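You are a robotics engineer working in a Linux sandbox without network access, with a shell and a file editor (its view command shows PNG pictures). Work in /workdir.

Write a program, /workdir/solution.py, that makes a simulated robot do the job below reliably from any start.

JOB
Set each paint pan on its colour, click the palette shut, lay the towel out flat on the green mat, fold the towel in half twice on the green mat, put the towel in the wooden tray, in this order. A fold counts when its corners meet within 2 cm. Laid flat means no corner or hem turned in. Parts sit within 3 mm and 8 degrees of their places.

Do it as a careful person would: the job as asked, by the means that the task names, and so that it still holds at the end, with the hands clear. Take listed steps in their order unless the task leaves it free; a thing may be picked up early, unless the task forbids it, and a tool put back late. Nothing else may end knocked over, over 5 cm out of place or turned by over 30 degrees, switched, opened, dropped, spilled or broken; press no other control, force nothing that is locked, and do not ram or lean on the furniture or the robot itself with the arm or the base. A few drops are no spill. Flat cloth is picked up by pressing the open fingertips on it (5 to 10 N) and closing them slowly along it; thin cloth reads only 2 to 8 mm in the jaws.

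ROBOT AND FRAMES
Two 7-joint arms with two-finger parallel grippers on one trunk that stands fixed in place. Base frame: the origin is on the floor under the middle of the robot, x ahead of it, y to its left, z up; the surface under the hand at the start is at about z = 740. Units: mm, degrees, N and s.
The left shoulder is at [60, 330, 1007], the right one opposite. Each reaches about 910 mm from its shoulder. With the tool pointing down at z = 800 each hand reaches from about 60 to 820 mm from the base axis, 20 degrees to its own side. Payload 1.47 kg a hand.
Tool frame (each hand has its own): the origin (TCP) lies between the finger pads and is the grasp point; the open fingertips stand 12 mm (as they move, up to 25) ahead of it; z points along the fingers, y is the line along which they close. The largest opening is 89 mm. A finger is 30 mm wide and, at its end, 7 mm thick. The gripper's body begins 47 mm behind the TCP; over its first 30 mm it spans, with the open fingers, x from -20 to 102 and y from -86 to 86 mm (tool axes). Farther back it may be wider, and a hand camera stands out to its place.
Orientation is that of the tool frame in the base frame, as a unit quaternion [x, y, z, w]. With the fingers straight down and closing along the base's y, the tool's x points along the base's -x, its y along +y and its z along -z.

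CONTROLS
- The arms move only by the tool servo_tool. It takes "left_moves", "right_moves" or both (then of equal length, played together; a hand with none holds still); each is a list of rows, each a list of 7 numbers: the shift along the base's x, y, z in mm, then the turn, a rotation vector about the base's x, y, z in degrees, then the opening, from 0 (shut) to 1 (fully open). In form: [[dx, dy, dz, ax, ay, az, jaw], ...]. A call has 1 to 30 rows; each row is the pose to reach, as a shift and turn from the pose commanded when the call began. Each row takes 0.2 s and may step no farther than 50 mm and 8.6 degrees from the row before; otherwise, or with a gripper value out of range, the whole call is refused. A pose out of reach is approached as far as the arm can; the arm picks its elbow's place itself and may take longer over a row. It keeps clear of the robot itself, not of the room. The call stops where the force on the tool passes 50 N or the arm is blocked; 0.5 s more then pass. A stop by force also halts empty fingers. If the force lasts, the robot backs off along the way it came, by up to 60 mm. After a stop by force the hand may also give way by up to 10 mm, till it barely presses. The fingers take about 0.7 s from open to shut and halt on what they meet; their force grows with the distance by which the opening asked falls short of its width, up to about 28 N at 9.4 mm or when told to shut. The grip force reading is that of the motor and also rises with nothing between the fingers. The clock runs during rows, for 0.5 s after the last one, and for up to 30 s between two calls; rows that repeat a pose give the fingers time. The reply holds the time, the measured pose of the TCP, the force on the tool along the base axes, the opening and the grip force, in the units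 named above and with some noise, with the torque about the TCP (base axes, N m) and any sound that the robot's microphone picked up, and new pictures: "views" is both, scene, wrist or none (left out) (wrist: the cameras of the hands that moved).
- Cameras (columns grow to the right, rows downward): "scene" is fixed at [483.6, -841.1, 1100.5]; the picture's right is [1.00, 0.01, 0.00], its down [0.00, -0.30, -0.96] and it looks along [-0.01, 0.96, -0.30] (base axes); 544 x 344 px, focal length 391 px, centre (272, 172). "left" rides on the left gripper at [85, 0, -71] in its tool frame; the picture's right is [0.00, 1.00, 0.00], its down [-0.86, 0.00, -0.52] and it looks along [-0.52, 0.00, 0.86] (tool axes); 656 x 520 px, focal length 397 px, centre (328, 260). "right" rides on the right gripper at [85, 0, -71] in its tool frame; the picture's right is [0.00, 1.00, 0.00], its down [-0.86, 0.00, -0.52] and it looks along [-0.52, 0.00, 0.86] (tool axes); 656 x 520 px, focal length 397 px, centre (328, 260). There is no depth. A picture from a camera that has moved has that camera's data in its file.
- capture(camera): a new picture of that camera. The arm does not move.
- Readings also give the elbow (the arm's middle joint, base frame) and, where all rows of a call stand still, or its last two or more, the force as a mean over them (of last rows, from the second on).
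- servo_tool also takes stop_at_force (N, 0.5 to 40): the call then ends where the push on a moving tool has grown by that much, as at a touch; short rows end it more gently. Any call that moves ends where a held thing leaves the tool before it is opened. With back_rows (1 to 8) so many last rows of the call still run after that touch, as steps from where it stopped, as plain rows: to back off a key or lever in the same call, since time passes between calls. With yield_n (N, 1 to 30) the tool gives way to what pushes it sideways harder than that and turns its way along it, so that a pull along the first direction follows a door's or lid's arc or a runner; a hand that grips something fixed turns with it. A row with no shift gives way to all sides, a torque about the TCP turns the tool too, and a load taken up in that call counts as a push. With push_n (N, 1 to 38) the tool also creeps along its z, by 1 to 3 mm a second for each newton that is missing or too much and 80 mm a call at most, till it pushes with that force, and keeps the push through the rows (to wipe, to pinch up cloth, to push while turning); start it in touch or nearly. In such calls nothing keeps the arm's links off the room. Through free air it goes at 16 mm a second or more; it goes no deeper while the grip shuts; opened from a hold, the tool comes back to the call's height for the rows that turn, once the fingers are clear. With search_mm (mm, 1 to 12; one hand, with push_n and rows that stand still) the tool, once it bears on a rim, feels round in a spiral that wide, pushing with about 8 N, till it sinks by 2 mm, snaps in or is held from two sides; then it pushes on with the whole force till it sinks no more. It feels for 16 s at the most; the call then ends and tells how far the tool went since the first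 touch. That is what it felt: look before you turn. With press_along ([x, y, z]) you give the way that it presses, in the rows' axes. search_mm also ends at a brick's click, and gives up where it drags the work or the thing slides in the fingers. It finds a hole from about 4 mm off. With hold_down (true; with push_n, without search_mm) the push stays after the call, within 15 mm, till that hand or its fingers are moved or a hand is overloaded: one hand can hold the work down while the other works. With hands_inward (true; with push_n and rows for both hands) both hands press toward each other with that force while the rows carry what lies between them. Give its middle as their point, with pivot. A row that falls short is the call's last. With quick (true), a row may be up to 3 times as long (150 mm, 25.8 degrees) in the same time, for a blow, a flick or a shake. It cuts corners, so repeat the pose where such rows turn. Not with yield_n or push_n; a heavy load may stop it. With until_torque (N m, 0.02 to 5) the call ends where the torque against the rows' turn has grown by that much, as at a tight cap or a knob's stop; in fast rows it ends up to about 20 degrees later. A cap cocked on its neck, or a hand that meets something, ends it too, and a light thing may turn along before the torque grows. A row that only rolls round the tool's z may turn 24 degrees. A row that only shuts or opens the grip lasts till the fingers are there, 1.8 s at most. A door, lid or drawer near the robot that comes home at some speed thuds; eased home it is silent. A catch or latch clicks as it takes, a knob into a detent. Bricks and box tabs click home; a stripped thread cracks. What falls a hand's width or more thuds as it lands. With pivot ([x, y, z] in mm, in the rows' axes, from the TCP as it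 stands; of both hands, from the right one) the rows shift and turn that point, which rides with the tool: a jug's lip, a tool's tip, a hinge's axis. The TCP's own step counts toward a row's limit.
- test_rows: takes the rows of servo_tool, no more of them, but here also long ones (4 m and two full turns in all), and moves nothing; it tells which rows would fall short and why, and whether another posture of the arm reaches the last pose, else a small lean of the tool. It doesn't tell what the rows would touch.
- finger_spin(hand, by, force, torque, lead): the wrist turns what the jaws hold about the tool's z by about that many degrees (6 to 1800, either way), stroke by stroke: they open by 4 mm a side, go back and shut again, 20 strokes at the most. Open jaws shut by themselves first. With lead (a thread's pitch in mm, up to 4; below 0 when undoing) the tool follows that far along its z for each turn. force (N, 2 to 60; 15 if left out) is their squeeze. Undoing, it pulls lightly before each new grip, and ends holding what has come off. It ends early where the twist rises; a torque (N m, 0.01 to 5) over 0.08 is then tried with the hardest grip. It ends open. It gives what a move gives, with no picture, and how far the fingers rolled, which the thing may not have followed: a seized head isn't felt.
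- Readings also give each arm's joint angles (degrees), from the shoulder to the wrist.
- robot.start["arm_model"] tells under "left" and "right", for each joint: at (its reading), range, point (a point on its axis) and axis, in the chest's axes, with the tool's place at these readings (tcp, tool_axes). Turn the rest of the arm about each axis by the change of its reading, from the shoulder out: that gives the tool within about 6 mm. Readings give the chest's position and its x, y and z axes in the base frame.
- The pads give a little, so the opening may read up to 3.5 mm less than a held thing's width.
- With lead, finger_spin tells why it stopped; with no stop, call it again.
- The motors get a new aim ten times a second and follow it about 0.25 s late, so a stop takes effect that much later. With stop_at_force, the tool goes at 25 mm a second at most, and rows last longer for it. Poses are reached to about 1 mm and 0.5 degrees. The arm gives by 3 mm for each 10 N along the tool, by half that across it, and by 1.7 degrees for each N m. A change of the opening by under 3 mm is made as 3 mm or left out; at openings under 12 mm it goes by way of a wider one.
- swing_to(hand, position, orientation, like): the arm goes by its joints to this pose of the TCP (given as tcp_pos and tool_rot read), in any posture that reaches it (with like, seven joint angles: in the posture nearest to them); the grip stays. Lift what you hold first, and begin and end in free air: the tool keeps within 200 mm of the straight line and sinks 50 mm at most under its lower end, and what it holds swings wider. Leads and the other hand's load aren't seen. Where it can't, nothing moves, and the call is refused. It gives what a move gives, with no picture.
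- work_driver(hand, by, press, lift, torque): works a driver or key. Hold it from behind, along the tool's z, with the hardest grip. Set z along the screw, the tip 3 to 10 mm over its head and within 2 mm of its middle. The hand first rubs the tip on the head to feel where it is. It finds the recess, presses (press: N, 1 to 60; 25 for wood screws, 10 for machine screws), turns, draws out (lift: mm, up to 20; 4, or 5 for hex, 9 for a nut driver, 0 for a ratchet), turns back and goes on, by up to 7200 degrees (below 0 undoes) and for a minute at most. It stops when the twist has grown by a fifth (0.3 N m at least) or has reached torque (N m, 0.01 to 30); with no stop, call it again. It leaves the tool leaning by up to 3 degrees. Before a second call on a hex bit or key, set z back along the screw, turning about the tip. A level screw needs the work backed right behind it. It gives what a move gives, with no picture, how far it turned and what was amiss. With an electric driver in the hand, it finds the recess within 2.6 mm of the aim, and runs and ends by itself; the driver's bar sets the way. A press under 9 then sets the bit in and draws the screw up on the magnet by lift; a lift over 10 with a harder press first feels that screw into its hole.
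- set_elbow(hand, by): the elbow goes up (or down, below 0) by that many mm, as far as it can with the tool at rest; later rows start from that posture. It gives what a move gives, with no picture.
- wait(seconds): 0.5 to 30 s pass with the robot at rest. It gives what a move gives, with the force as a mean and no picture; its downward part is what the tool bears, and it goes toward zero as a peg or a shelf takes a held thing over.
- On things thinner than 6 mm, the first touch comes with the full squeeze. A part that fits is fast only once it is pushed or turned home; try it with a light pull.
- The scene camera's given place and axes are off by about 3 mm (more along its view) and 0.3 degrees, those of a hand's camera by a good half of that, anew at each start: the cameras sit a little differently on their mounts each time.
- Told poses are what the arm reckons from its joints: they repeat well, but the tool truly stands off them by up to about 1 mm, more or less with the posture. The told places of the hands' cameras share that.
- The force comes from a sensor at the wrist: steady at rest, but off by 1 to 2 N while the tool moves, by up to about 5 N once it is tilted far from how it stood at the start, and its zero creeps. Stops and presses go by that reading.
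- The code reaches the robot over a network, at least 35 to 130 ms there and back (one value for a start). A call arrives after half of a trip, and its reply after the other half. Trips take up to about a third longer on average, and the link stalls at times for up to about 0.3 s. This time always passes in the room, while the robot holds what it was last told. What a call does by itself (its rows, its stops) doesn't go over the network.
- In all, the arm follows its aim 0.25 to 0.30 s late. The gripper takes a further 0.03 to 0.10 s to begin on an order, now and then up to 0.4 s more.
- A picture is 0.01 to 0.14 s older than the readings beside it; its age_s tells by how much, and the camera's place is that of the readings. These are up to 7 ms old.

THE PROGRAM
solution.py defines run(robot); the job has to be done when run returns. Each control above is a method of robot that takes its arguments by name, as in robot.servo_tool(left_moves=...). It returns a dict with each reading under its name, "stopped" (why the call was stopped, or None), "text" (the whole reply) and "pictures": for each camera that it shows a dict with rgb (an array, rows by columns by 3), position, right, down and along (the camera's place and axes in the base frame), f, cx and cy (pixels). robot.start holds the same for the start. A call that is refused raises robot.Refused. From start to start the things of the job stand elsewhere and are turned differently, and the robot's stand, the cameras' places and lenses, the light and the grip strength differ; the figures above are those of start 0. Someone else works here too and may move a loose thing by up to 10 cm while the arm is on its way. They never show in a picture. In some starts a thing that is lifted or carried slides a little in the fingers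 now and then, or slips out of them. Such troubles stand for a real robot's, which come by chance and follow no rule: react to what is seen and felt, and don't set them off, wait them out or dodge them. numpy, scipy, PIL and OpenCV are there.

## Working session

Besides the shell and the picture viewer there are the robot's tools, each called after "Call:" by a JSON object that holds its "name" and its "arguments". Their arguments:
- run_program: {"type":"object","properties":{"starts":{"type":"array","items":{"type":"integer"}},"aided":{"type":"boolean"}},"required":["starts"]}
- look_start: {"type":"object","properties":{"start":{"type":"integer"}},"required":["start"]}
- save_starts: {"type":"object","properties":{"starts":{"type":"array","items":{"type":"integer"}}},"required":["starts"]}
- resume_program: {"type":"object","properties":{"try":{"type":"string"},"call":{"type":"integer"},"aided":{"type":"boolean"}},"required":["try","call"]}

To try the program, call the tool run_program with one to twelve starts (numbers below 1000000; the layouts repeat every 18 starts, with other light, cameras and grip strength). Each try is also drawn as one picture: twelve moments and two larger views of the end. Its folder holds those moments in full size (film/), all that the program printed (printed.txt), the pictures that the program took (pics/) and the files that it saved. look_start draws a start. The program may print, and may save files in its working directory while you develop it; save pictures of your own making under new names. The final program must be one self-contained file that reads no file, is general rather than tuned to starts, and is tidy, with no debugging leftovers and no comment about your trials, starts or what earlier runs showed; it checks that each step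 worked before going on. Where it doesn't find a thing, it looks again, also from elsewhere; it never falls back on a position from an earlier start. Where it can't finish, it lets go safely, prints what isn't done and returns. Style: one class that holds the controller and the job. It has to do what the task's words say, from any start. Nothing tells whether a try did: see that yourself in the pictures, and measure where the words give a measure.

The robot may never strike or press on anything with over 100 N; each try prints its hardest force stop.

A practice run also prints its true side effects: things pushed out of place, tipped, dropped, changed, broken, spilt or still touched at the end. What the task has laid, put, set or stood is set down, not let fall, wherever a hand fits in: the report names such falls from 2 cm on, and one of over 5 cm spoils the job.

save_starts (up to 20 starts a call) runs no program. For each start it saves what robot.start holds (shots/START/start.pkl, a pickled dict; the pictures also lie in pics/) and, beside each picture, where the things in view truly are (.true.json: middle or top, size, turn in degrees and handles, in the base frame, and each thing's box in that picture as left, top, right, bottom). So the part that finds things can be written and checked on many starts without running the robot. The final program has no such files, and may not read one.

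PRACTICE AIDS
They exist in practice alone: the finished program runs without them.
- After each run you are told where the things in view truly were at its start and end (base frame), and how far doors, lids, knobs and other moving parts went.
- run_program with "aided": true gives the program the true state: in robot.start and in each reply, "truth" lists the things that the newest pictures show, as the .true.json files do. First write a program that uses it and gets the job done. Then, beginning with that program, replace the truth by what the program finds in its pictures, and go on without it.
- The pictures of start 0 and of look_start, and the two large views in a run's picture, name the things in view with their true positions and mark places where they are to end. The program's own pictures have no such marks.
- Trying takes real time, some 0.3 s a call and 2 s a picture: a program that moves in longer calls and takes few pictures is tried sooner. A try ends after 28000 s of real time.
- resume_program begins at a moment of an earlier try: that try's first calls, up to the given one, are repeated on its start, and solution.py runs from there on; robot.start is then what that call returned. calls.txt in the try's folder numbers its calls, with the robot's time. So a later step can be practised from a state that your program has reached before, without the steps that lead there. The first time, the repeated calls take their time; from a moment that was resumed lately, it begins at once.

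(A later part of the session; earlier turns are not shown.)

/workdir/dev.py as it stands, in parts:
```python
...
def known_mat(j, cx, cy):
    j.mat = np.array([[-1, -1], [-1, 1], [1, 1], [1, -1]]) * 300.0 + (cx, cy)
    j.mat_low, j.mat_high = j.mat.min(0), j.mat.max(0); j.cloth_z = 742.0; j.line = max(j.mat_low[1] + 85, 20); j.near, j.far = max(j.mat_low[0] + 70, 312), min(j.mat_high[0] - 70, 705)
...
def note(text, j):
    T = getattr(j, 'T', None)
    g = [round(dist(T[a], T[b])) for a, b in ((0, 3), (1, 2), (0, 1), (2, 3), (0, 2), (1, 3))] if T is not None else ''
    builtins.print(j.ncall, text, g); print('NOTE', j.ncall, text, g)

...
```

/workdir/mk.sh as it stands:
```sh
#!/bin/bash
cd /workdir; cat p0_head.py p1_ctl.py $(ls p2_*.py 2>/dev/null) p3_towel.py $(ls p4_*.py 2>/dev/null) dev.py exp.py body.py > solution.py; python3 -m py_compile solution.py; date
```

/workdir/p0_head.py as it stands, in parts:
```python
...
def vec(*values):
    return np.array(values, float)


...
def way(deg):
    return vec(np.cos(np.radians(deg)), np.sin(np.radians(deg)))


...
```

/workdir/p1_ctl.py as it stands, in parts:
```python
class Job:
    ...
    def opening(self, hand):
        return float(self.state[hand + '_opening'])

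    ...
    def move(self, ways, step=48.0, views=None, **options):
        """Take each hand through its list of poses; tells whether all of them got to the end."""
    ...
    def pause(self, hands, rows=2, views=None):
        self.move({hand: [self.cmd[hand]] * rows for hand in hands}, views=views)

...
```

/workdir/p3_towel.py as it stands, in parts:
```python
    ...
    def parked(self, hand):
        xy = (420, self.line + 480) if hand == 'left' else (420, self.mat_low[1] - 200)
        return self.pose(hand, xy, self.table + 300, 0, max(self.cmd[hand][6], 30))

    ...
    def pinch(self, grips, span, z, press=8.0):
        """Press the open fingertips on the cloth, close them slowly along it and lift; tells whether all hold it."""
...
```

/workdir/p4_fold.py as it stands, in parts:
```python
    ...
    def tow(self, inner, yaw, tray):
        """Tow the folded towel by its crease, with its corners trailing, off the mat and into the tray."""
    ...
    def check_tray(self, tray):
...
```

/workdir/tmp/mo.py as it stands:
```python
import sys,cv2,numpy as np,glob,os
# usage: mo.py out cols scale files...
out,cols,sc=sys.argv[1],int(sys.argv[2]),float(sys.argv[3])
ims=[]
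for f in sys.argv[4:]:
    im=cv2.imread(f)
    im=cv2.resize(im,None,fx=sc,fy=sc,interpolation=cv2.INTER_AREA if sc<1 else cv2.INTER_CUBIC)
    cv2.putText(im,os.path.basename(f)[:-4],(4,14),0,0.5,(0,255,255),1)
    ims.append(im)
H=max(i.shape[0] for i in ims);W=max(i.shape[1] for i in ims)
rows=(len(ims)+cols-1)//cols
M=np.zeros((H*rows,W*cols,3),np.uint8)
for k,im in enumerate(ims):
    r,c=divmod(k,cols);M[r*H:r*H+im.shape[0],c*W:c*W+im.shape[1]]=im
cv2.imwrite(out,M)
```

View /workdir/tmp/m.png

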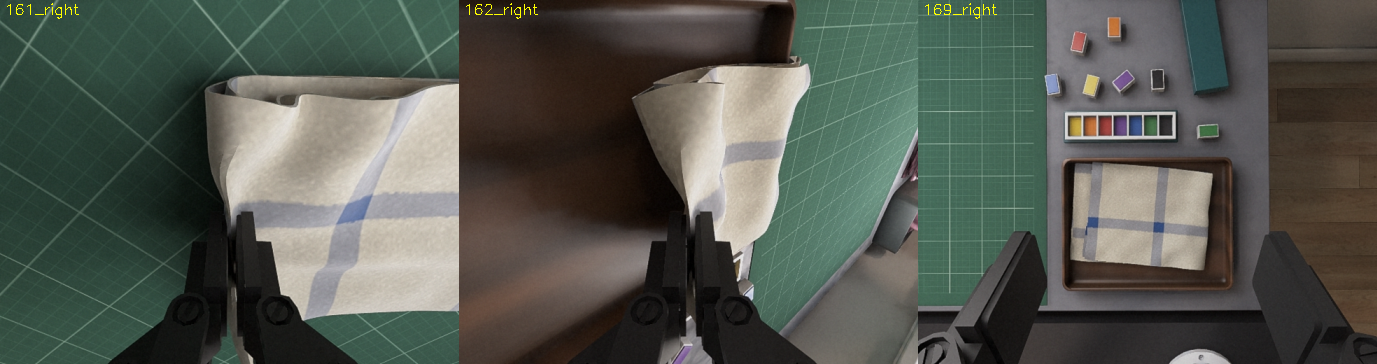

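```bash
cd /workdir && cat > body.py <<'EOF'

def run(robot):
    j = Job(robot); self = j
    known_mat(j, 490, 205); j.grey = vec(-0.026, -0.028)
    yaw = 46.85
    crease = vec(451.1, 160.7) - 3.5 * way(yaw)
    tray = vec(316.6, -253.4, 90)
    p = crease + 14 * way(yaw)
    j.move({'left': j.parked('left')})
    j.pinch({'right': (p, yaw)}, 44, j.cloth_z + 4, 9)
    j.pause(['right'], 2, 'wrist')
    note(f'CREASE {self.opening("right")} {self.state["right_finger_force"]}', self)
    j.tow(p, yaw, tray)
    j.check_tray(tray)
    note('DONE', j)
EOF
./mk.sh
```

```text
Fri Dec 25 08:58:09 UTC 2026
```

Call:
{"name": "resume_program", "arguments": {"try": "069_start11", "call": 122, "aided": true}}

```text
start 11: the program ran to its end; ended at 330 s after 11 calls; force stops 0; side effects: none; picture: runs/076_start11/film.png
truly, at the start (base frame, mm): pocket palette middle [465.0, -210.0, 745.0], turned -90.0 degrees; paint pan middle [527.0, -108.0, 747.0], turned -81.0 degrees; paint pan middle [525.0, -167.0, 747.0], turned -105.0 degrees; paint pan middle [534.0, -267.0, 747.0], turned -88.0 degrees; paint pan middle [456.0, -343.0, 747.0], turned -176.0 degrees; paint pan middle [591.0, -148.0, 747.0], turned -103.0 degrees; paint pan middle [613.0, -202.0, 747.0], turned -90.0 degrees; paint pan middle [532.0, -215.0, 747.0], turned -140.0 degrees; palette lid middle [604.0, -334.0, 750.0], turned 9.0 degrees; towel middle [776.0, -204.0, 758.0], its own corners [[776.0, -160.0, 747.0], [831.0, -310.0, 741.0], [779.0, -236.0, 769.0], [701.0, -89.0, 743.0]], 25% lying open; green mat top [490.0, 205.0, 742.0], turned 90.0 degrees; cloth tray top [318.0, -250.0, 745.0], turned -90.0 degrees; wooden tray middle [318.0, -250.0, 752.0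], turned -90.0 degrees
truly, at the end (base frame, mm): pocket palette middle [465.0, -210.0, 745.0], turned -90.0 degrees; paint pan middle [527.0, -108.0, 747.0], turned -81.0 degrees; paint pan middle [525.0, -167.0, 747.0], turned -105.0 degrees; paint pan middle [534.0, -267.0, 747.0], turned -88.0 degrees; paint pan middle [456.0, -343.0, 747.0], turned -176.0 degrees; paint pan middle [591.0, -148.0, 747.0], turned -103.0 degrees; paint pan middle [613.0, -202.0, 747.0], turned -90.0 degrees; paint pan middle [532.0, -215.0, 747.0], turned -140.0 degrees; palette lid middle [604.0, -334.0, 750.0], turned 9.0 degrees; towel middle [313.0, -231.0, 753.0], its own corners [[237.0, -177.0, 748.0], [261.0, -130.0, 766.0], [262.0, -131.0, 768.0], [257.0, -130.0, 772.0]], 26% lying open; green mat top [490.0, 205.0, 742.0], turned 90.0 degrees; cloth tray top [318.0, -250.0, 745.0], turned -90.0 degrees; wooden tray middle [318.0, -250.0, 752.0], turned -90.0 degrees; folded t-shirt middle [510.0, 662.0, 771.0], turned -89.0 degrees; fabric stamp middle [242.0, 565.0, 766.0], turned -76.0 degrees; stamp holder middle [325.0, 665.0, 750.0], turned -90.0 degrees
5 CREASE 2.0 23.2 [6, 3, 13, 6, 11, 8]
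6 TOW 2.0 23.3 [57, 2, 60, 5, 59, 7]
11 DONE [56, 2, 56, 6, 56, 7]
```

```bash
cd /workdir && sed 's/real [0-9]*//' runs/076_start11/log.txt | head -12 | cut -c1-200; python3 tmp/mo.py tmp/m.png 3 0.7 $(ls -v runs/076_start11/pics/*right.png | tail -3)
```

```text
[1 servo t=305.5 +2.7 ] l 419.9 498.9 1053.3 -0.2 0 0.2 88.7 F[0.1,0.0,0.0] g0 q[-9,-16,-13,119,-4,76,-21]
[2 servo t=309.5 +4.0 ] r 459.1 169.6 772.1 46.8 -0.2 0.1 43.9 F[-0.5,-0.7,4.5] g0 q[43,46,10,82,-9,51,9]
[3 servo t=312.2 +2.7 ] r 460.2 170.5 771.9 47.1 -0.2 0.2 2 F[-0.7,-0.4,5.5] g23 q[43,46,10,82,-9,51,9]
[4 servo t=313.8 +1.6 ] r 458.2 167.6 798 47 -0.4 0.1 2 F[0.0,-0.1,0.3] g23 q[43,44,10,82,-8,54,9]
PINCH 44 [('right', 2.0)]
[5 servo t=314.8 +1.0 ] r 458.3 167.7 798.2 47 -0.4 0.1 2 F[0.1,0.0,0.3] g23 q[43,44,10,82,-8,54,9]
    TOWEL [[525, 342, 746], [538, 341, 743], [536, 340, 745], [531, 344, 746]] 0.24 786.0 [6, 3, 13, 6, 11, 8]
NOTE 5 CREASE 2.0 23.2 [6, 3, 13, 6, 11, 8]
[6 servo t=319.5 +4.7 ] r 316.2 -260.1 821.3 90.1 -0.2 39.9 2 F[1.0,0.0,-1.3] g23 q[55,-73,-92,165,-49,52,-68]
    TOWEL [[239, -105, 766], [262, -54, 743], [261, -55, 745], [256, -54, 746]] 0.24 827.0 [57, 2, 60, 5, 59, 7]
NOTE 6 TOW 2.0 23.3 [57, 2, 60, 5, 59, 7]
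[7 servo t=321.5 +2.0 ] r 316 -336.1 777.5 90 -0.1 34.8 2 F[0.7,0.1,-0.5] g24 q[51,-70,-98,159,-54,56,-77]
```

View /workdir/tmp/m.png

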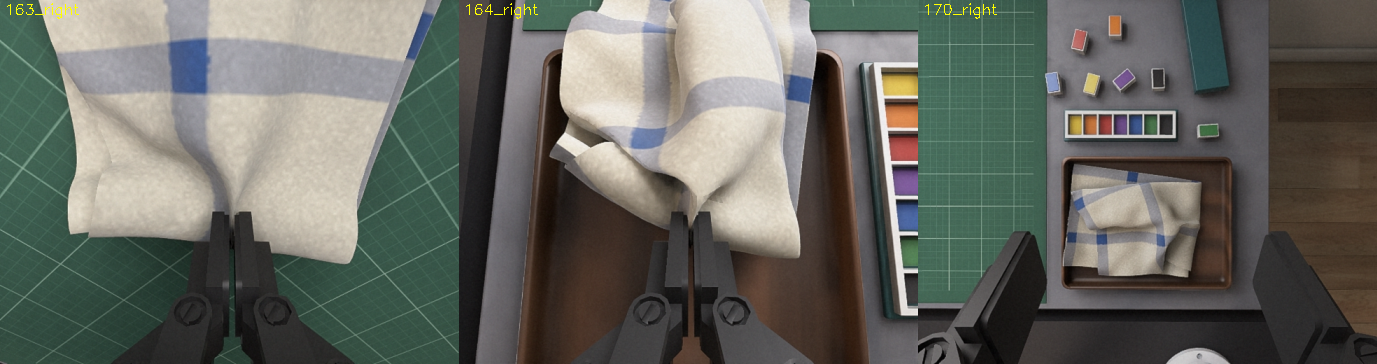

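```bash
cd /workdir && wc -l p*.py dev.py exp.py body.py && cat p4_fold.py
```

```text
  218 p0_head.py
  163 p1_ctl.py
  413 p2_paints.py
  458 p3_towel.py
  180 p4_fold.py
   70 dev.py
    0 exp.py
   15 body.py
 1517 total

    # ------------------------------------------------------------------ folding the towel and putting it away

    def fold_lengthwise(self, quad, start):
        """Lift the towel by the middles of its short hems and lay it down doubled, with the right hand at start."""
        ends = {'right': quad[:2].mean(0), 'left': quad[2:].mean(0)}
        yaw = heading(ends['left'] - ends['right'])
        for span in (46, 54, 60):
            if self.pinch({hand: (ends[hand] - SIDE[hand] * 16 * way(yaw), yaw) for hand in HANDS
                           if not self.has_cloth(hand)}, span, self.cloth_z):
                break
        else:
            raise Mishap('the hems cannot be pinched up')
        half, across = dist(*ends.values()) / 2 - 14.5, way(SLANT + 90)
        middle = start + half * way(SLANT)

        def both(middle, yaw, height, lean):
            return {hand: self.pose(hand, middle + SIDE[hand] * half * way(yaw), self.cloth_z + height, yaw,
                                    lean=lean * way(yaw + 90), give=way(yaw + 90)) for hand in HANDS}

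        for poses, step in (
                ([both(quad.mean(0), yaw, 155, 0)] * 2 + [both(middle + 165 * across, SLANT, 155, 25)] * 3, 30),
                ([both(middle + 130 * across, SLANT, 120, 25), both(middle + 35 * across, SLANT, 30, 30),
                  both(middle, SLANT, 9, 30)], 22)):
            self.carry({hand: [pose[hand] for pose in poses] for hand in HANDS}, step=step)
        self.let_go(['left'], 22)
        self.pat(middle + half * way(SLANT) + 122 * across, 2.5)

    def hand_over(self, start):
        """Raise the strip's end by its crease, so that the left hand can take the doubled hem by its faces."""
        crease = vec(*(start + 22 * way(SLANT)), self.cloth_z + 100)
        inward, down = hem_axes(20, 45)
        hem = crease - 16 * inward + 78 * down
        raised = aimed(crease, down, inward, 0, SLANT)
        inward, down = hem_axes(32, 45)

        def bite(depth, jaw, lift=0.0):
            tips = hem + (0, 0, lift) + (depth + ahead(jaw) - ahead(0)) * inward
            return aimed(tips, inward, -down, jaw, SLANT - 90)

        self.carry({'right': raised,
                    'left': [self.pose('left', start + 250 * way(SLANT + 90) + 120 * way(SLANT), 930, SLANT - 45, 50),
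                             self.pose('left', start + 170 * way(SLANT + 90), 880, SLANT - 60, 50), bite(-55, 50, 15)]})
        self.move({'left': [bite(-45, 50)] * 3}, views='wrist')
        self.carry({'left': [bite(20, jaw) for jaw in (50, 50, 25, 0, 0)]}, step=25, views='wrist')
        loose = self.shifted('right', jaw=16)
        self.move({'right': [loose, loose - vec(*(35 * axes(loose)[:, 2]), 0, 0, 0, 0),
                             self.pose('right', start + (40, -110), 930, 0, 16)]}, step=[30, 30, 48])

    def fold_across(self):
        """Turn the strip's end over like a page and lay its corners on those of the far end."""
        base, along, across = self.tips('left')[:2], way(SLANT), way(SLANT + 90)

        def page(run, side, height, tilt):
            inward, down = hem_axes(tilt, 0)
            return aimed(vec(*(base + run * along + side * across), self.cloth_z + height), inward, -down, 0, SLANT - 90)

        self.carry({'left': [page(0, 22, 70, 38), page(0, 22, 130, 60), page(15, 22, 185, 80), page(80, 22, 178, 85)]},
                   step=24, views='wrist')
        cloth, bare, xy = self.cloth_view('left', lift=3.0)
        points = xy[cloth & grown(bare, 1)] - base
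        points = points[np.linalg.norm(points - 284 * along - 60 * across, axis=1) < 70]
        if not len(points):
            raise Mishap('the far end of the towel is not where it should be')
        corner = points[np.argmax(points @ (along + across))]
        run, side = corner @ along - 20, corner @ across - 49
        print('far corner', base + corner, run, side)
        self.carry({'left': [page(run - 90, side, 135, 110), page(run - 25, side, 70, 125), page(run, side, 15, 132)]},
                   step=20, views='wrist')
        loose = self.shifted('left', jaw=13)
        self.move({'left': [loose, loose, loose + vec(*(22 * along), 12, 0, 0, 0, 0),
                            self.pose('left', base + run * along, self.cloth_z + 90, jaw=13)]}, step=[20, 20, 15, 40])
        self.pat(base + corner - 18 * along - 22 * across, 5)
        return base + corner - 100 * along - 75 * across

    def pat(self, point, thickness):
        """Press corners that stand up down with the left hand's fingertips."""
        poses = [self.pose('left', point, self.cloth_z + height, SLANT - 90, 13)
                 for height in (60, 25, thickness, thickness, 50)]
        self.move({'left': poses}, step=[48, 30, 10, 10, 25])

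    def check_packet(self, middle):
        """The middle of the folded towel's last crease, and the way from there to its corners."""
        cloth, _, xy = self.survey(middle)
        points = xy[cloth]
        if len(points) < 20000:
            raise Mishap('the folded towel is not where it should be')
        yaw = SLANT + wrap(cv2.minAreaRect(points.astype(np.float32))[2] - SLANT, 90)
        run, side = points @ way(yaw), points @ way(yaw + 90)
        print('packet', yaw, np.ptp(run), np.ptp(side), len(points))
        if not (185 < np.ptp(run) < 225 and 135 < np.ptp(side) < 175):
            raise Mishap('the folds are not even')
        middle = np.percentile(side, (2, 98)).mean()
        return run[abs(side - middle) < 15].min() * way(yaw) + middle * way(yaw + 90), yaw

    def locate_tray(self):
        """The tray's place, turned so that it points to the mat."""
        for spot in [self.mat_low + (190, -150)] + self.right_of_mat():
            rgb, seen, xy = self.whole_view(self.look_down(spot, 430), self.table + TRAY_TOP, 2.0)
            tint = chroma(cv2.blur(rgb, (3, 3))) - self.grey
            wood = opened(closed(opened(seen & (tint[..., 0] < -0.1) & (tint[..., 1] > 0.08), 1), 3), 5)
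            self.show(rgb, wood, seen)
            for place in boxes(wood, xy, TRAY, 22):
                print('tray', place)
                return vec(*place[:2], 90 + wrap(place[2] - 90, 180))
        raise Unfinished('the tray was not found')

    def bite_crease(self, crease, yaw, depth):
        """Stand one fingertip before the folded towel's crease and slide the crease up against it with the other."""
        turned, stop = self.easy_yaw('right', crease, yaw + 90), crease - 8 * way(yaw)

        def bite(jaw, height, rub=0.0):
            return self.pose('right', stop + jaw / 2 * way(yaw) + rub * way(yaw + 90), self.cloth_z + height + jaw / 32,
                             turned, jaw, lean=3.6 * way(yaw))

        span = depth + 8
        self.move({'right': [bite(span, height) for height in (80, 25, 8, 0, 0, 0)], 'left': self.parked('left')},
                  step=[48] + [30] * 5)
        height = -np.clip(0.5 * (5 - self.force('right')[2]), -4, 4)
        jaws = (*np.linspace(span, 13, int(span / 6)), 0, 0, 0, 0)
        self.carry({'right': [bite(jaw, height, 0.6 * (-1) ** k) for k, jaw in enumerate(jaws)]})
        self.carry({'right': [self.shifted('right', dz=15)] * 3}, views='wrist')
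        note(f'CREASE {self.opening("right")} {self.state["right_finger_force"]}', self)
        return stop

    def tow(self, inner, yaw, tray):
        """Tow the folded towel by its crease, with its corners trailing, off the mat and into the tray."""
        turned = self.cmd['right'][3]

        def towing(xy, height, back, lean):
            return self.pose('right', xy, self.cloth_z + height, turned + wrap(back - yaw), 0, lean=lean * way(back))

        ends = [inner + 130 * way(yaw), placed(tray, (140, 0))]
        bend = dist(*ends) / 2.6
        tail = interpolate.CubicHermiteSpline((0, 1), ends, [-3 * bend * way(yaw), -3 * bend * way(tray[2])])
        self.carry({'right': [towing(tail(t) + 130 * unit(tail(t, 1)), min(60, 20 + 160 * t), heading(-tail(t, 1)),
                                     min(40, 10 + 96 * t)) for t in np.linspace(0, 1, 9)]}, step=36, views='wrist')
        note(f'TOW {self.opening("right")} {self.state["right_finger_force"]}', self)
        self.carry({'right': [towing(placed(tray, (run, 0)), height, tray[2], lean)
                              for run, height, lean in ((-24, 50, 40), (-68, 22, 35), (-68, 15, 35))]}, step=24)
        loose, back = self.shifted('right', jaw=16), -way(tray[2])
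        self.move({'right': [loose, loose, loose + vec(*(18 * back), 22, 0, 0, 0, 0),
                             loose + vec(*(45 * back), 90, 0, 0, 0, 0)]}, step=[20, 20, 15, 40])

    def check_tray(self, tray):
        self.move({'right': self.pose('right', placed(tray, (0, -130)), self.table + 280, tray[2], 30)})
        self.untwist('right')
        cloth, xy = self.towel_view(tray[:2] + (60, 0))
        points = placed(vec(0, 0, -tray[2]), xy[cloth] - tray[:2])
        print('in tray', len(points) * 4, points.min(0), points.max(0))
        if len(points) < 6000 or (abs(points) > np.divide(TRAY, 2) + 3).any():
            raise Mishap('the towel does not lie folded in the tray')

    def fold_towel(self, quad):
        start = vec(420, np.clip(self.mat_low[1] + 125, 60, 140))
        self.fold_lengthwise(quad, start)
        self.hand_over(start)
        return self.check_packet(self.fold_across())

    def stow_towel(self, crease, yaw):
        tray = self.locate_tray()
        self.tow(crease, yaw, tray)
        self.check_tray(tray)

    def tidy_towel(self):
        """Lay the towel out, fold it and put it away; after a mishap, begin again from wherever it lies."""
        spots = [self.mat_low + (450, -100), vec(450, self.line + 130), self.mat_low + (190, -100)]
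        for _ in range(6):
            try:
                self.take_towel(spots + self.right_of_mat())
                quad = self.lay_out()
                note('FLAT', self)
                packet = self.fold_towel(quad)
                note('FOLDED', self)
                return self.stow_towel(*packet)
            except Mishap as mishap:
                note(f'MISHAP {mishap}', self)
                self.set_down()
                spots = [vec(450, self.line + 130), self.mat_low + (190, -100), self.mat_low + (450, -100)]
        raise Unfinished('the towel does not lie folded in the tray')
```

```bash
cd /workdir && cat p3_towel.py
```

```text
    # ------------------------------------------------------------------ the mat and the towel on it

    @staticmethod
    def green(rgb):
        """Where a plan view shows the mat, grid lines included."""
        tint = chroma(cv2.blur(rgb, (3, 3)))
        sure = (tint[..., 0] > 0.25) & (tint[..., 0] < 0.65) & (tint[..., 1] > 0.0) & (tint[..., 1] < 0.3)
        u, v = np.median(tint[sure], axis=0) if sure.sum() > 300 else (0.42, 0.12)
        mat = (tint[..., 0] > 0.55 * u) & (tint[..., 1] > v - 0.17)
        return ~opened(~mat, 2)

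    def find_mat(self):
        for eye in ((450, 280, 1270), (450, 180, 1270), (450, 400, 1270)):
            self.move({'left': self.viewpoint('left', eye, vec(eye[0] + 30, eye[1], self.table), above=0)},
                      views='wrist')
            rgb, seen, xy = plan_view(self.picture('left'), (100, -400), (950, 900), self.table + 2, 2.0)
            mat = largest(opened(self.green(rgb) & seen, 8))
            if mat.sum() < 100:
                continue
            box = cv2.minAreaRect(xy[mat].astype(np.float32))
            if min(box[1]) > 560 and max(box[1]) < 650:
                self.mat = cv2.boxPoints(box).astype(float)
                self.mat_low, self.mat_high = self.mat.min(0), self.mat.max(0)
                self.cloth_z = self.table + 2.0
                self.line = max(self.mat_low[1] + 85, 20)
                self.near, self.far = max(self.mat_low[0] + 70, 312), min(self.mat_high[0] - 70, 705)
                self.move({'left': self.parked('left')})
                return
        raise Unfinished('the green mat was not found')

    def on_mat(self, xy, margin):
        inside = np.ones(xy.shape[:-1], bool)
        middle = self.mat.mean(0)
        for a, b in zip(self.mat, np.roll(self.mat, 1, 0)):
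            inside &= (xy - a) @ unit(middle - (a + b) / 2) > margin
        return inside

    def cloth_view(self, hand, low=None, high=None, lift=2.0):
        """Cloth seen on the mat from a hand: its mask, the mask of bare mat, and each cell's place."""
        low, high = (self.mat_low, self.mat_high) if low is None else (low, high)
        rgb, seen, xy = plan_view(self.picture(hand), low, high, self.cloth_z + lift)
        seen &= self.on_mat(xy, 5)
        green = self.green(rgb)
        cloth = largest(closed(opened(seen & ~green, 3), 2))
        cloth = ndimage.binary_fill_holes(cloth)
        self.show(rgb, cloth, seen)
        return cloth, seen & ~cloth, xy

    @staticmethod
    def corner_at(cloth, xy, point):
        """The way into the cloth at a point of its outline, and the angle that the outline makes there."""
        near = cloth & (np.linalg.norm(xy - point, axis=-1) < 45)
        return unit(xy[near].mean(0) - point), 360.0 * near.sum() / (np.pi * 45 ** 2)

    def points_of(self, cloth, bare, xy):
        """The pointed places of the cloth's outline that have bare mat round them, sharpest first."""
        known = (cloth | bare).astype(np.float32)
        window = disc(40).astype(np.float32)
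        angle = 360 * cv2.filter2D(cloth.astype(np.float32), -1, window, borderType=cv2.BORDER_CONSTANT) / window.sum()
        clear = cv2.erode(known, disc(6), borderValue=0) > 0
        rim = cloth & grown(bare, 1) & clear & (angle < 135)
        found = []
        for k in np.argsort(angle[rim]):
            point = xy[rim][k]
            if all(dist(point, other[0]) > 60 for other in found):
                found.append((point, *self.corner_at(cloth, xy, point)))
        return found

    @staticmethod
    def outline(cloth, xy):
        """The four-sided figure that fits the cloth's edge, and how far the edge strays from it."""
        if cloth.sum() < 5000:
            return None, np.inf
        contour = max(cv2.findContours(cloth.astype(np.uint8), cv2.RETR_EXTERNAL, cv2.CHAIN_APPROX_NONE)[0], key=len)
        edge = xy[contour[:, 0, 1], contour[:, 0, 0]]
        quad = cv2.boxPoints(cv2.minAreaRect(edge.astype(np.float32))).astype(float)
        for band in (25, 10, 5):
            lines = []
            for a, b in zip(quad, np.roll(quad, -1, 0)):
                along = unit(b - a)
                run, off = (edge - a) @ along, (edge - a) @ (along[1], -along[0])
                near = edge[(abs(off) < band) & (run > 15) & (run < dist(a, b) - 15)]
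                if len(near) < 40:
                    return quad, np.inf
                lines.append(cv2.fitLine(near.astype(np.float32), cv2.DIST_L1, 0, 0.01, 0.01).ravel())
            quad = np.array([p[2:] + p[:2] * np.linalg.solve(np.stack([p[:2], -q[:2]], 1), q[2:] - p[2:])[0]
                             for p, q in zip(np.roll(lines, 1, 0), lines)], float)
        stray = max(abs(cv2.pointPolygonTest(quad.astype(np.float32), tuple(map(float, p)), True)) for p in edge[::3])
        stray = max(stray, *(np.linalg.norm(edge - corner, axis=1).min() for corner in quad))
        middle = quad.mean(0)
        return np.array(sorted(quad, key=lambda p: heading(p - middle))), stray

    def parked(self, hand):
        xy = (420, self.line + 480) if hand == 'left' else (420, self.mat_low[1] - 200)
        return self.pose(hand, xy, self.table + 300, 0, max(self.cmd[hand][6], 30))

    def survey(self, middle):
        """The cloth on the mat as the left hand sees it from above, with the right hand out of the way."""
        eye = vec(middle[0] - 60, middle[1], self.cloth_z + 470)
        self.move({'left': self.viewpoint('left', eye, vec(*middle, self.cloth_z)), 'right': self.parked('right')},
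                  views='wrist')
        view = self.cloth_view('left')
        for hand in HANDS:
            self.untwist(hand)
        return view

    def towel_view(self, spot):
        """The towel, on the mat or off it, as the right hand sees it from above: its mask and each cell's place."""
        rgb, seen, xy = self.whole_view(self.look_down(spot, 430), self.table + 12, 2.0)
        tint = chroma(cv2.blur(rgb, (3, 3))) - self.grey
        beige = (tint[..., 1] > 0.06) & (tint[..., 1] < 0.4) & (abs(tint[..., 0] + 0.05) < 0.1)
        near = self.on_mat(xy, -80) | self.on_mat(xy + (0, 250), -80) & (xy[..., 0] > self.mat_low[0])
        cloth = seen & near & np.where(self.on_mat(xy, 12), ~self.green(rgb), beige)
        cloth = closed(opened(cloth, 2), 8)
        cloth &= grown(largest(opened(cloth, 14)), 8)
        self.show(rgb, cloth, seen)
        return cloth, xy

    def tips_in_view(self, hand):
        """Where hanging cloth ends, against the mat, in the upside-down picture of a hand: the eye and a ray to each tip."""
        pic = self.picture(hand)
        rows, columns = np.indices(pic['clear'].shape)
        ground = on_plane(pic, np.dstack([columns, rows]) + 0.5, self.cloth_z)
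        seen = ~grown(~pic['clear'], 4) & self.on_mat(ground, 12)
        cloth = seen & ~self.green(pic['rgb'].astype(np.float32))
        ends = np.where(cloth, rows, len(rows)).min(0)
        found = []
        for u in np.argsort(ends)[:np.count_nonzero(ends < len(rows) - 10)]:
            v = ends[u]
            if (v == ends[max(u - 20, 0):u + 21].min() and v > 6 and all(abs(u - tip[0]) > 20 for tip in found)
                    and seen[v - 6:v + 9, u].all() and cloth[v + 8, max(u - 15, 0):u + 16].any()):
                labels = ndimage.label(cloth[v])[0]
                found.append((np.nonzero(labels == labels[u])[0].mean() + 0.5, v))
        self.show_tips(pic, cloth, seen, [found])
        return pic['position'], [ray_to(pic, pixel) for pixel in found]

    def top_corner_side(self, hand, spot):
        """Of a towel doubled along its diagonal: the side that the top half's corner lies on, told by the plaid's slant."""
        rgb, seen, xy = plan_view(self.picture(hand), spot - 65, spot + 65, self.cloth_z + 4)
        inner = ~grown(self.green(rgb) | ~seen, 6) & (np.linalg.norm(xy - spot, axis=-1) < 55)
        blue = ndimage.gaussian_filter(chroma(rgb)[..., 1], 2.0)
        slopes = (ndimage.sobel(blue, 0) + 1j * ndimage.sobel(blue, 1))[inner]
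        score = (slopes ** 4 / (abs(slopes) ** 2 + 1e-9)).sum()
        print('top side', hand, np.degrees(np.angle(score)) / 4 % 90)
        return 'right' if score.imag < 0 else 'left'

    # ------------------------------------------------------------------ handling cloth

    def flush(self, hand, point, z, yaw, jaw):
        """The pose that has both fingertips on the level z."""
        pose = self.pose(hand, point, z, yaw, jaw, give=way(yaw))
        pose[2] += 15 * abs(axes(pose)[2, 0])
        return pose

    def has_cloth(self, hand):
        return self.cmd[hand][6] == 0 and self.opening(hand) > 0.7

    def pinch(self, grips, span, z, press=8.0):
        """Press the open fingertips on the cloth, close them slowly along it and lift; tells whether all hold it."""
        level = {hand: z for hand in grips}

        def pose(hand, jaw, height=0.0, rub=0.0):
            point, yaw = grips[hand]
            return self.flush(hand, point + rub * way(yaw), level[hand] + height, yaw, jaw)

        self.move({hand: [pose(hand, span, 50), pose(hand, span, 14), pose(hand, span, 5)] + [pose(hand, span)] * 3
                   for hand in grips}, step=[48] + [30] * 5)
        for hand in grips:
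            level[hand] -= np.clip(0.5 * (press - self.force(hand)[2]), -6, 6)
        jaws = (*np.linspace(span, 13, int(span / 9)), 0, 0, 0)
        self.move({hand: [pose(hand, jaw, rub=0.6 * (-1) ** k) for k, jaw in enumerate(jaws)] for hand in grips})
        self.move({hand: self.shifted(hand, dz=30) for hand in grips})
        print('PINCH', span, [(hand, self.opening(hand)) for hand in grips])
        return all(self.has_cloth(hand) for hand in grips)

    def slide(self, strokes, press=4.0):
        """Press the fingertips on the cloth and draw it along, from the first point of a stroke to the second."""
        level = {hand: self.cloth_z for hand in strokes}
        yaws = {hand: self.easy_yaw(hand, a, heading(b - a)) for hand, (a, b) in strokes.items()}
        leans = {hand: max((self.pose(hand, p, self.cloth_z, yaws[hand], 13)[4:6] for p in stroke), key=np.linalg.norm)
                 for hand, stroke in strokes.items()}

        def pose(hand, end, height=0.0):
            pose = self.pose(hand, strokes[hand][end], level[hand] + height, yaws[hand], 13, leans[hand])
            pose[2] += abs(axes(pose)[2, :2]) @ (15, 13)
            return pose

        self.move({hand: [pose(hand, 0, 60), pose(hand, 0, 14), pose(hand, 0, 5)] + [pose(hand, 0)] * 3
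                   for hand in strokes}, step=[48] + [30] * 5)
        for hand in strokes:
            level[hand] -= np.clip(0.3 * (press - self.force(hand)[2]), -6, 4)
        self.move({hand: [pose(hand, 0), pose(hand, 1), pose(hand, 1), pose(hand, 1, 45)] for hand in strokes},
                  step=[16, 16, 16, 30])

    def carry(self, ways, **options):
        """Move with cloth in the shut jaws, and make sure that it is still there."""
        self.move(ways, **options)
        if any(self.cmd[hand][6] == 0 and not self.has_cloth(hand) for hand in ways):
            raise Mishap('the towel slipped out')

    def let_go(self, hands, jaw=44.0):
        """Open the jaws slowly and just over the mat, so that a pleat is drawn out, and rise."""
        def pose(hand, jaw, height, rub):
            yaw = self.cmd[hand][3]
            pose = self.pose(hand, self.tips(hand)[:2] + rub * way(yaw), self.tips(hand)[2] + height, yaw, jaw,
                             self.cmd[hand][4:6])
            return pose

        self.move({hand: [pose(hand, opening, 0, 0.6 * (-1) ** k) for k, opening in enumerate((*np.arange(14, jaw, 9), *[jaw] * 3))]
                   + [pose(hand, jaw, 7, 0), pose(hand, jaw, 70, 0)] for hand in hands}, step=36)

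    def set_down(self):
        """After a mishap: lower whatever cloth the hands still hold onto the mat, let go and draw back."""
        held = [hand for hand in HANDS if self.has_cloth(hand)]
        for hand in set(HANDS) - set(held):
            self.move({hand: [self.shifted(hand, dz=50, jaw=44), self.parked(hand)]})
        if held:
            spots = {'right': vec(400, self.line + 40), 'left': vec(400, self.line + 190)}
            high = max(self.table + 150, *(self.tips(hand)[2] for hand in held))
            self.move({hand: [self.pose(hand, spots[hand] + (130, 0), high),
                              self.pose(hand, spots[hand], self.cloth_z + 20)] for hand in held})
            self.let_go(held)
            self.move({hand: self.parked(hand) for hand in held})

    def take_towel(self, spots):
        """Look for the towel from above these places and take it up with the right hand, wherever it lies.

        The end of its outermost fold is tried first, since the towel hangs best from near a corner.
        """
        for spot in spots:
            for along, inside, turn, span in ((12, 5, 0, 46), (35, 22, 90, 40), (50, 40, 0, 54), (70, 50, 90, 60)):
                cloth, xy = self.towel_view(spot)
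                if cloth.sum() < 2000:
                    break
                tip = max(xy[cloth], key=lambda p: p @ way(140))
                yaw = heading(self.corner_at(cloth, xy, tip)[0]) + 45
                point = tip + along * way(yaw) - inside * way(yaw + 90)
                yaw = self.easy_yaw('right', point, yaw + turn)
                print('heap', point, tip, yaw)
                self.move({'right': self.flush('right', point, self.table + 100, yaw, span)})
                if self.pinch({'right': (point, yaw)}, span, self.table + 4, 7):
                    self.facing['right'] = 0.0
                    spot = self.hang_at('right')
                    return self.hang_up('right', point + 50 * unit(spot + (100, 0) - point))
                self.move({'right': self.shifted('right', dz=40, jaw=44)})
        raise Unfinished('the towel could not be found and picked up')

    def take_corner(self, hand, point, inward):
        """Look at a corner from close by and pinch a pleat across it, well clear of its tip."""
        out = heading(point - SHOULDER[hand][:2])
        yaw = out + wrap(heading(inward) + 90 * SIDE[hand] - out)
        yaw = yaw if abs(yaw - out) < 135 else self.easy_yaw(hand, point, yaw)
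        for span in (46, 54, 60):
            self.move({hand: self.flush(hand, point + 30 * inward, self.cloth_z + 90, yaw, span)}, views='wrist')
            found = [p for p in self.points_of(*self.cloth_view(hand, point - 130, point + 130)) if dist(p[0], point) < 70]
            print('corner', hand, point.round(), inward.round(2), found)
            if not found:
                raise Mishap('the corner is not where it was seen')
            point, inward, _ = min(found, key=lambda p: dist(p[0], point))
            yaw += wrap(heading(inward) + 90 - yaw, 180)
            self.facing[hand] = wrap(yaw - heading(inward))
            if self.pinch({hand: (point + (span - 2) * inward, yaw)}, span, self.cloth_z, 8 + 2 * (span > 46)):
                return
        raise Mishap('the corner cannot be pinched up')

    def hang_at(self, hand):
        """Where the towel hangs from a hand, so that the other one sees it against the mat."""
        edge = self.mat_low[1]
        return vec(self.mat_low[0] + 295, max(edge + 190, 130) if hand == 'left' else np.clip(300, edge + 220, edge + 330))

    def hanging(self, hand, height, twist=0.0):
        """The pose in which the towel hangs over the mat from a hand that points outward, turned by twist."""
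        spot = self.hang_at(hand)
        out = heading(spot - SHOULDER[hand][:2]) + twist
        lean = self.pose(hand, spot + 19 * way(out), self.cloth_z + 600, out, lean=45 * way(out), give=way(out))[4:6]
        return self.pose(hand, spot + 19 * way(out), self.cloth_z + height, out, lean=lean)

    def hang_up(self, hand, by):
        """Draw the towel up by way of a place; its tail is left on the mat, so that it doesn't swing."""
        free = OTHER[hand]
        aside = self.hang_at(hand) + (-30, 290 * SIDE[free])
        clear = self.pose(free, aside, self.cloth_z + 260, 90 * SIDE[free], FULL)
        self.carry({hand: self.pose(hand, by, self.cloth_z + 190), free: clear})
        self.untwist(free)
        self.carry({hand: [self.hanging(hand, 370)] * 4})

    def aslant(self, hand):
        """The way in which a hand points at the towel that hangs from the other one, with its wrist clear of its stops."""
        return heading(self.hang_at(OTHER[hand]) - SHOULDER[hand][:2]) + (-55 if hand == 'left' else 42)

    def lowest_tip(self, hand, height, twist):
        """Lower the hanging towel until the other hand sees its lowest tip, at rest and just over the mat, from two places."""
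        free, spot, gaze = OTHER[hand], self.hang_at(hand), self.aslant(OTHER[hand])
        views = [sideways(vec(*(spot - 185 * way(gaze + turn)), self.cloth_z + 135), gaze + turn / 2, 50, FULL)
                 for turn in (-20, 20)]
        self.carry({hand: [self.hanging(hand, height, twist)] * 6, free: views[0]}, step=20)
        before, last = (None, []), None
        for count in range(24):
            self.carry({hand: [self.hanging(hand, height, twist)] * 3, free: views[count % 2]}, views='wrist')
            eye, rays = self.tips_in_view(free)
            eye = eye - (0, 0, height)
            found = [crossing(eye, u, before[0], v) for u in rays for v in before[1]]
            print('stereo', height, [((p + (0, 0, height)).round().tolist(), round(m, 1)) for p, m in found if m < 9])
            found = [point for point, miss in found if miss < 5 and dist(point[:2], spot) < 160]
            tip = min(found, key=lambda point: point[2]) if found else None
            if found:
                clear = tip[2] + height - self.cloth_z
                if clear > 10 and clear < 38 and last is not None and dist(tip, last) < 5 + count / 2:
                    return (tip + last) / 2 + (0, 0, height)
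                height += 30 if clear <= 10 else -min(clear - 24, 30) if clear >= 38 else 0
            elif not rays or count % 4 == 3:
                height -= 30
            before, last = (eye, rays), tip
        raise Mishap('the lowest corner of the towel is not to be seen')

    def take_lowest(self, hand, height):
        """The other hand takes the lowest corner by its faces; returns how far that hung from this one."""
        free = OTHER[hand]
        for twist in (0, 40, -40, 0):
            tip = self.lowest_tip(hand, height, twist)
            length, height = dist(tip, self.cmd[hand][:3]), self.tips(hand)[2] - self.cloth_z + 20
            true = min(self.T, key=lambda p: p[2])
            note(f'TIP {tip.round()} err {(tip - true).round()} L {length:.0f} tw {twist:.0f}', self)
            point = vec(*tip[:2], self.cloth_z + 139)
            path = [sideways(point, self.aslant(free), pitch, 80, back) for pitch, back in ((30, 130), (5, 90), (5, -5))]
            self.carry({hand: self.shifted(hand, dz=point[2] - 14 - tip[2]), free: path}, step=[48, 48, 30])
            self.move({free: self.shifted(free, jaw=0)})
            note(f'BITE {free} {self.opening(free)}', self)
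            if self.has_cloth(free) and self.opening(free) < 6:
                self.facing[free] = 180.0
                return length
            self.move({free: path[::-1]})
        raise Mishap('the lowest corner of the towel cannot be taken')

    def abreast(self, right, span, height, inward):
        """Poses of both hands side by side, each turned so that the cloth leaves it the given way."""
        poses = {}
        for hand in HANDS:
            point = right + (0, span * (hand == 'left'))
            out = heading(point - SHOULDER[hand][:2])
            turn = wrap(inward * -SIDE[hand] + self.facing[hand] - out - 30 * SIDE[hand]) + 30 * SIDE[hand]
            poses[hand] = self.pose(hand, point, self.cloth_z + height, out + np.clip(turn, -165, 165))
        return poses

    def stretch(self, right, spans, height, inward):
        """Raise both hands and part them until the cloth between them is taut; returns their distance."""
        for span in spans:
            self.carry({hand: [pose] * 3 for hand, pose in self.abreast(right, span, height, inward).items()})
            pull = (self.force('right') - self.force('left'))[1] / 2
            print('stretch', span, pull)
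            if pull > 0.6:
                return span - min(3 * pull, 8)
        return span

    def lay(self, right, span, inward, path, **options):
        """Lay down the sheet that hangs between the hands; path tells their x, height and how far they close in."""
        poses = [self.abreast(right + (x, close), span - 2 * close, height, inward) for x, height, close in path]
        self.carry({hand: [pose[hand] for pose in poses] for hand in HANDS}, **options)

    # ------------------------------------------------------------------ spreading the towel

    def lay_triangle(self, hand, length):
        """Lay the towel, held by opposite corners, down doubled, and let this hand go."""
        right = vec(self.mat_low[0] + 425, self.line - 50)
        self.carry(self.abreast(right + (-200, 40), length - 110, 330, 90))
        span = self.stretch(right - (330, 0), np.arange(min(length, 450) - 10, length + 25, 12), 280, 90)
        self.lay(right, span, 90, [(-280, 185, 0), (-160, 150, 0), (-40, 40, 0), (0, 4, 0)], step=36)
        self.let_go([hand], 30)

    def long_hem_end(self, hand):
        """Look at the triangle: the side of its top corner, and that corner if a long hem runs from it to the holding hand."""
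        held = self.tips(OTHER[hand])[:2]
        middle = held + (-95, 235 * SIDE[hand])
        self.move({hand: self.viewpoint(hand, vec(*middle, self.cloth_z + 400), vec(*middle, self.cloth_z))}, views='wrist')
        side = self.top_corner_side(hand, middle)
        points = self.points_of(*self.cloth_view(hand))
        note(f'TRI {hand} top {side} {[(round(held[0] - p[0][0]), round(heading(p[1])), round(p[2]), round(dist(p[0], held))) for p in points if p[0][0] < held[0] - 110]}', self)
        for point, inward, angle in points:
            askew = wrap(heading(held - point) - heading(inward) + 45 * SIDE[hand])
            if side == hand and point[0] < held[0] - 110 and 320 < dist(point, held) < 420 and angle < 112 and abs(askew) < 22:
                return side, (point, inward)
        return side, None

    def take_long_hem(self):
        """From any hold of the right hand, take the lowest corner in turn until two opposite ones are held.

        The towel is then laid down as a triangle, and one hand gives up its hold for the top half's corner.
        """
        holder, side, height = 'right', 'right', 460.0
        for turn in range(7):
            length = self.take_lowest(holder, height)
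            hand = side if length > 440 and turn % 3 else holder
            self.lay_triangle(hand, length)
            side, corner = self.long_hem_end(hand)
            holder, height = OTHER[hand], 495.0
            held = self.tips(holder)[:2]
            if corner and length > 440:
                break
            self.hang_up(holder, held + (-60, 60 * SIDE[hand]))
        else:
            raise Mishap('no long hem was found')
        point, inward = corner
        if dist(point, held) < 378 or point[0] > held[0] - 215:
            along = way(SIDE[hand] * 130)
            self.slide({hand: (point + 22 * inward, held + 372 * along)}, 3)
            point, inward = held + 388 * along, way(-SIDE[hand] * 5)
        self.take_corner(hand, point, inward)
        self.carry(self.abreast(vec(held[0] - 60, self.line + 20), 300, 170, 45))

    def lay_by_hem(self):
        """Let the sheet hang by the long hem in the hands and lay it down, trailing away from the robot."""
        right = vec(self.near + 25, self.line)
        span = self.stretch(right + (320, 0), range(290, 370, 12), 340, 45)
        note(f'HEM {span}', self)
        path = [(330, 300, 0), (215, 215, 0), (55, 70, 0), (-25, 45, 0), (-25, 30, 0), (0, 1.5, 6)]
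        self.lay(right, span, 45, path, step=[48, 36, 36, 30, 20, 14])
        self.let_go(HANDS, 48)

    def smooth(self, cloth, xy, forward):
        """Draw the towel along by a long hem, and a little away from any gap in its outline; returns its new middle.

        What trails is pulled straight by the mat, and a hem that is tucked under rolls out.
        """
        middle, sides, yaw = cv2.minAreaRect(xy[cloth].astype(np.float32))
        if not 330 < max(sides) < 440 or min(sides) < 150 or abs(wrap(yaw + 90 * (sides[0] > sides[1]), 180)) > 30:
            raise Mishap('the towel does not lie open')
        local = placed(vec(0, 0, -wrap(yaw, 90)), xy - middle)
        inner = ndimage.distance_transform_edt(cloth) > 21
        starts = {hand: xy[inner][np.argmax(local[inner] @ (forward, SIDE[hand]))] for hand in HANDS}
        gap = opened((abs(local) < np.sort(sides) / 2).all(-1) & ~cloth, 4)
        aside = -local[gap][:, 1].sum() / (gap.sum() + 300) / 3
        if max(sides) < TOWEL[0] - 20:
            aside = -70 * np.sign(middle[1] - self.line - 170)
        y = np.clip((starts['left'] + starts['right'])[1] / 2 + aside, self.line + 135, self.line + 205)
        end, half = vec(self.far if forward > 0 else self.near, y), dist(*starts.values()) / 2 + 2
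        print('smooth', starts, end, aside, gap.sum())
        self.slide({hand: (starts[hand], end + (0, half * SIDE[hand])) for hand in HANDS})
        return end - (125 * forward, 0)

    def lay_out(self):
        """Lay the towel down by a long hem and draw it to and fro until it is flat; returns its corners."""
        self.take_long_hem()
        self.lay_by_hem()
        middle, strays = vec(self.near + 140, self.line + 165), []
        for count in range(7):
            cloth, _, xy = self.survey(middle)
            quad, stray = self.outline(cloth, xy)
            if quad is None:
                raise Mishap('the towel is not on the mat')
            sides = np.linalg.norm(quad - np.roll(quad, 1, 0), axis=1)
            note(f'sides {sides.round()} {stray:.0f}', self)
            if stray < 8 + count / 2 and abs(sides - np.tile(TOWEL, 2) + 5).max() < 11 + count / 2:
                return quad
            strays.append(stray)
            if count == 6 or count > 2 and stray > max(strays[-3] - 4, 12):
                break
            middle = self.smooth(cloth, xy, (-1) ** count)
        raise Mishap('the towel does not come to lie flat')
```

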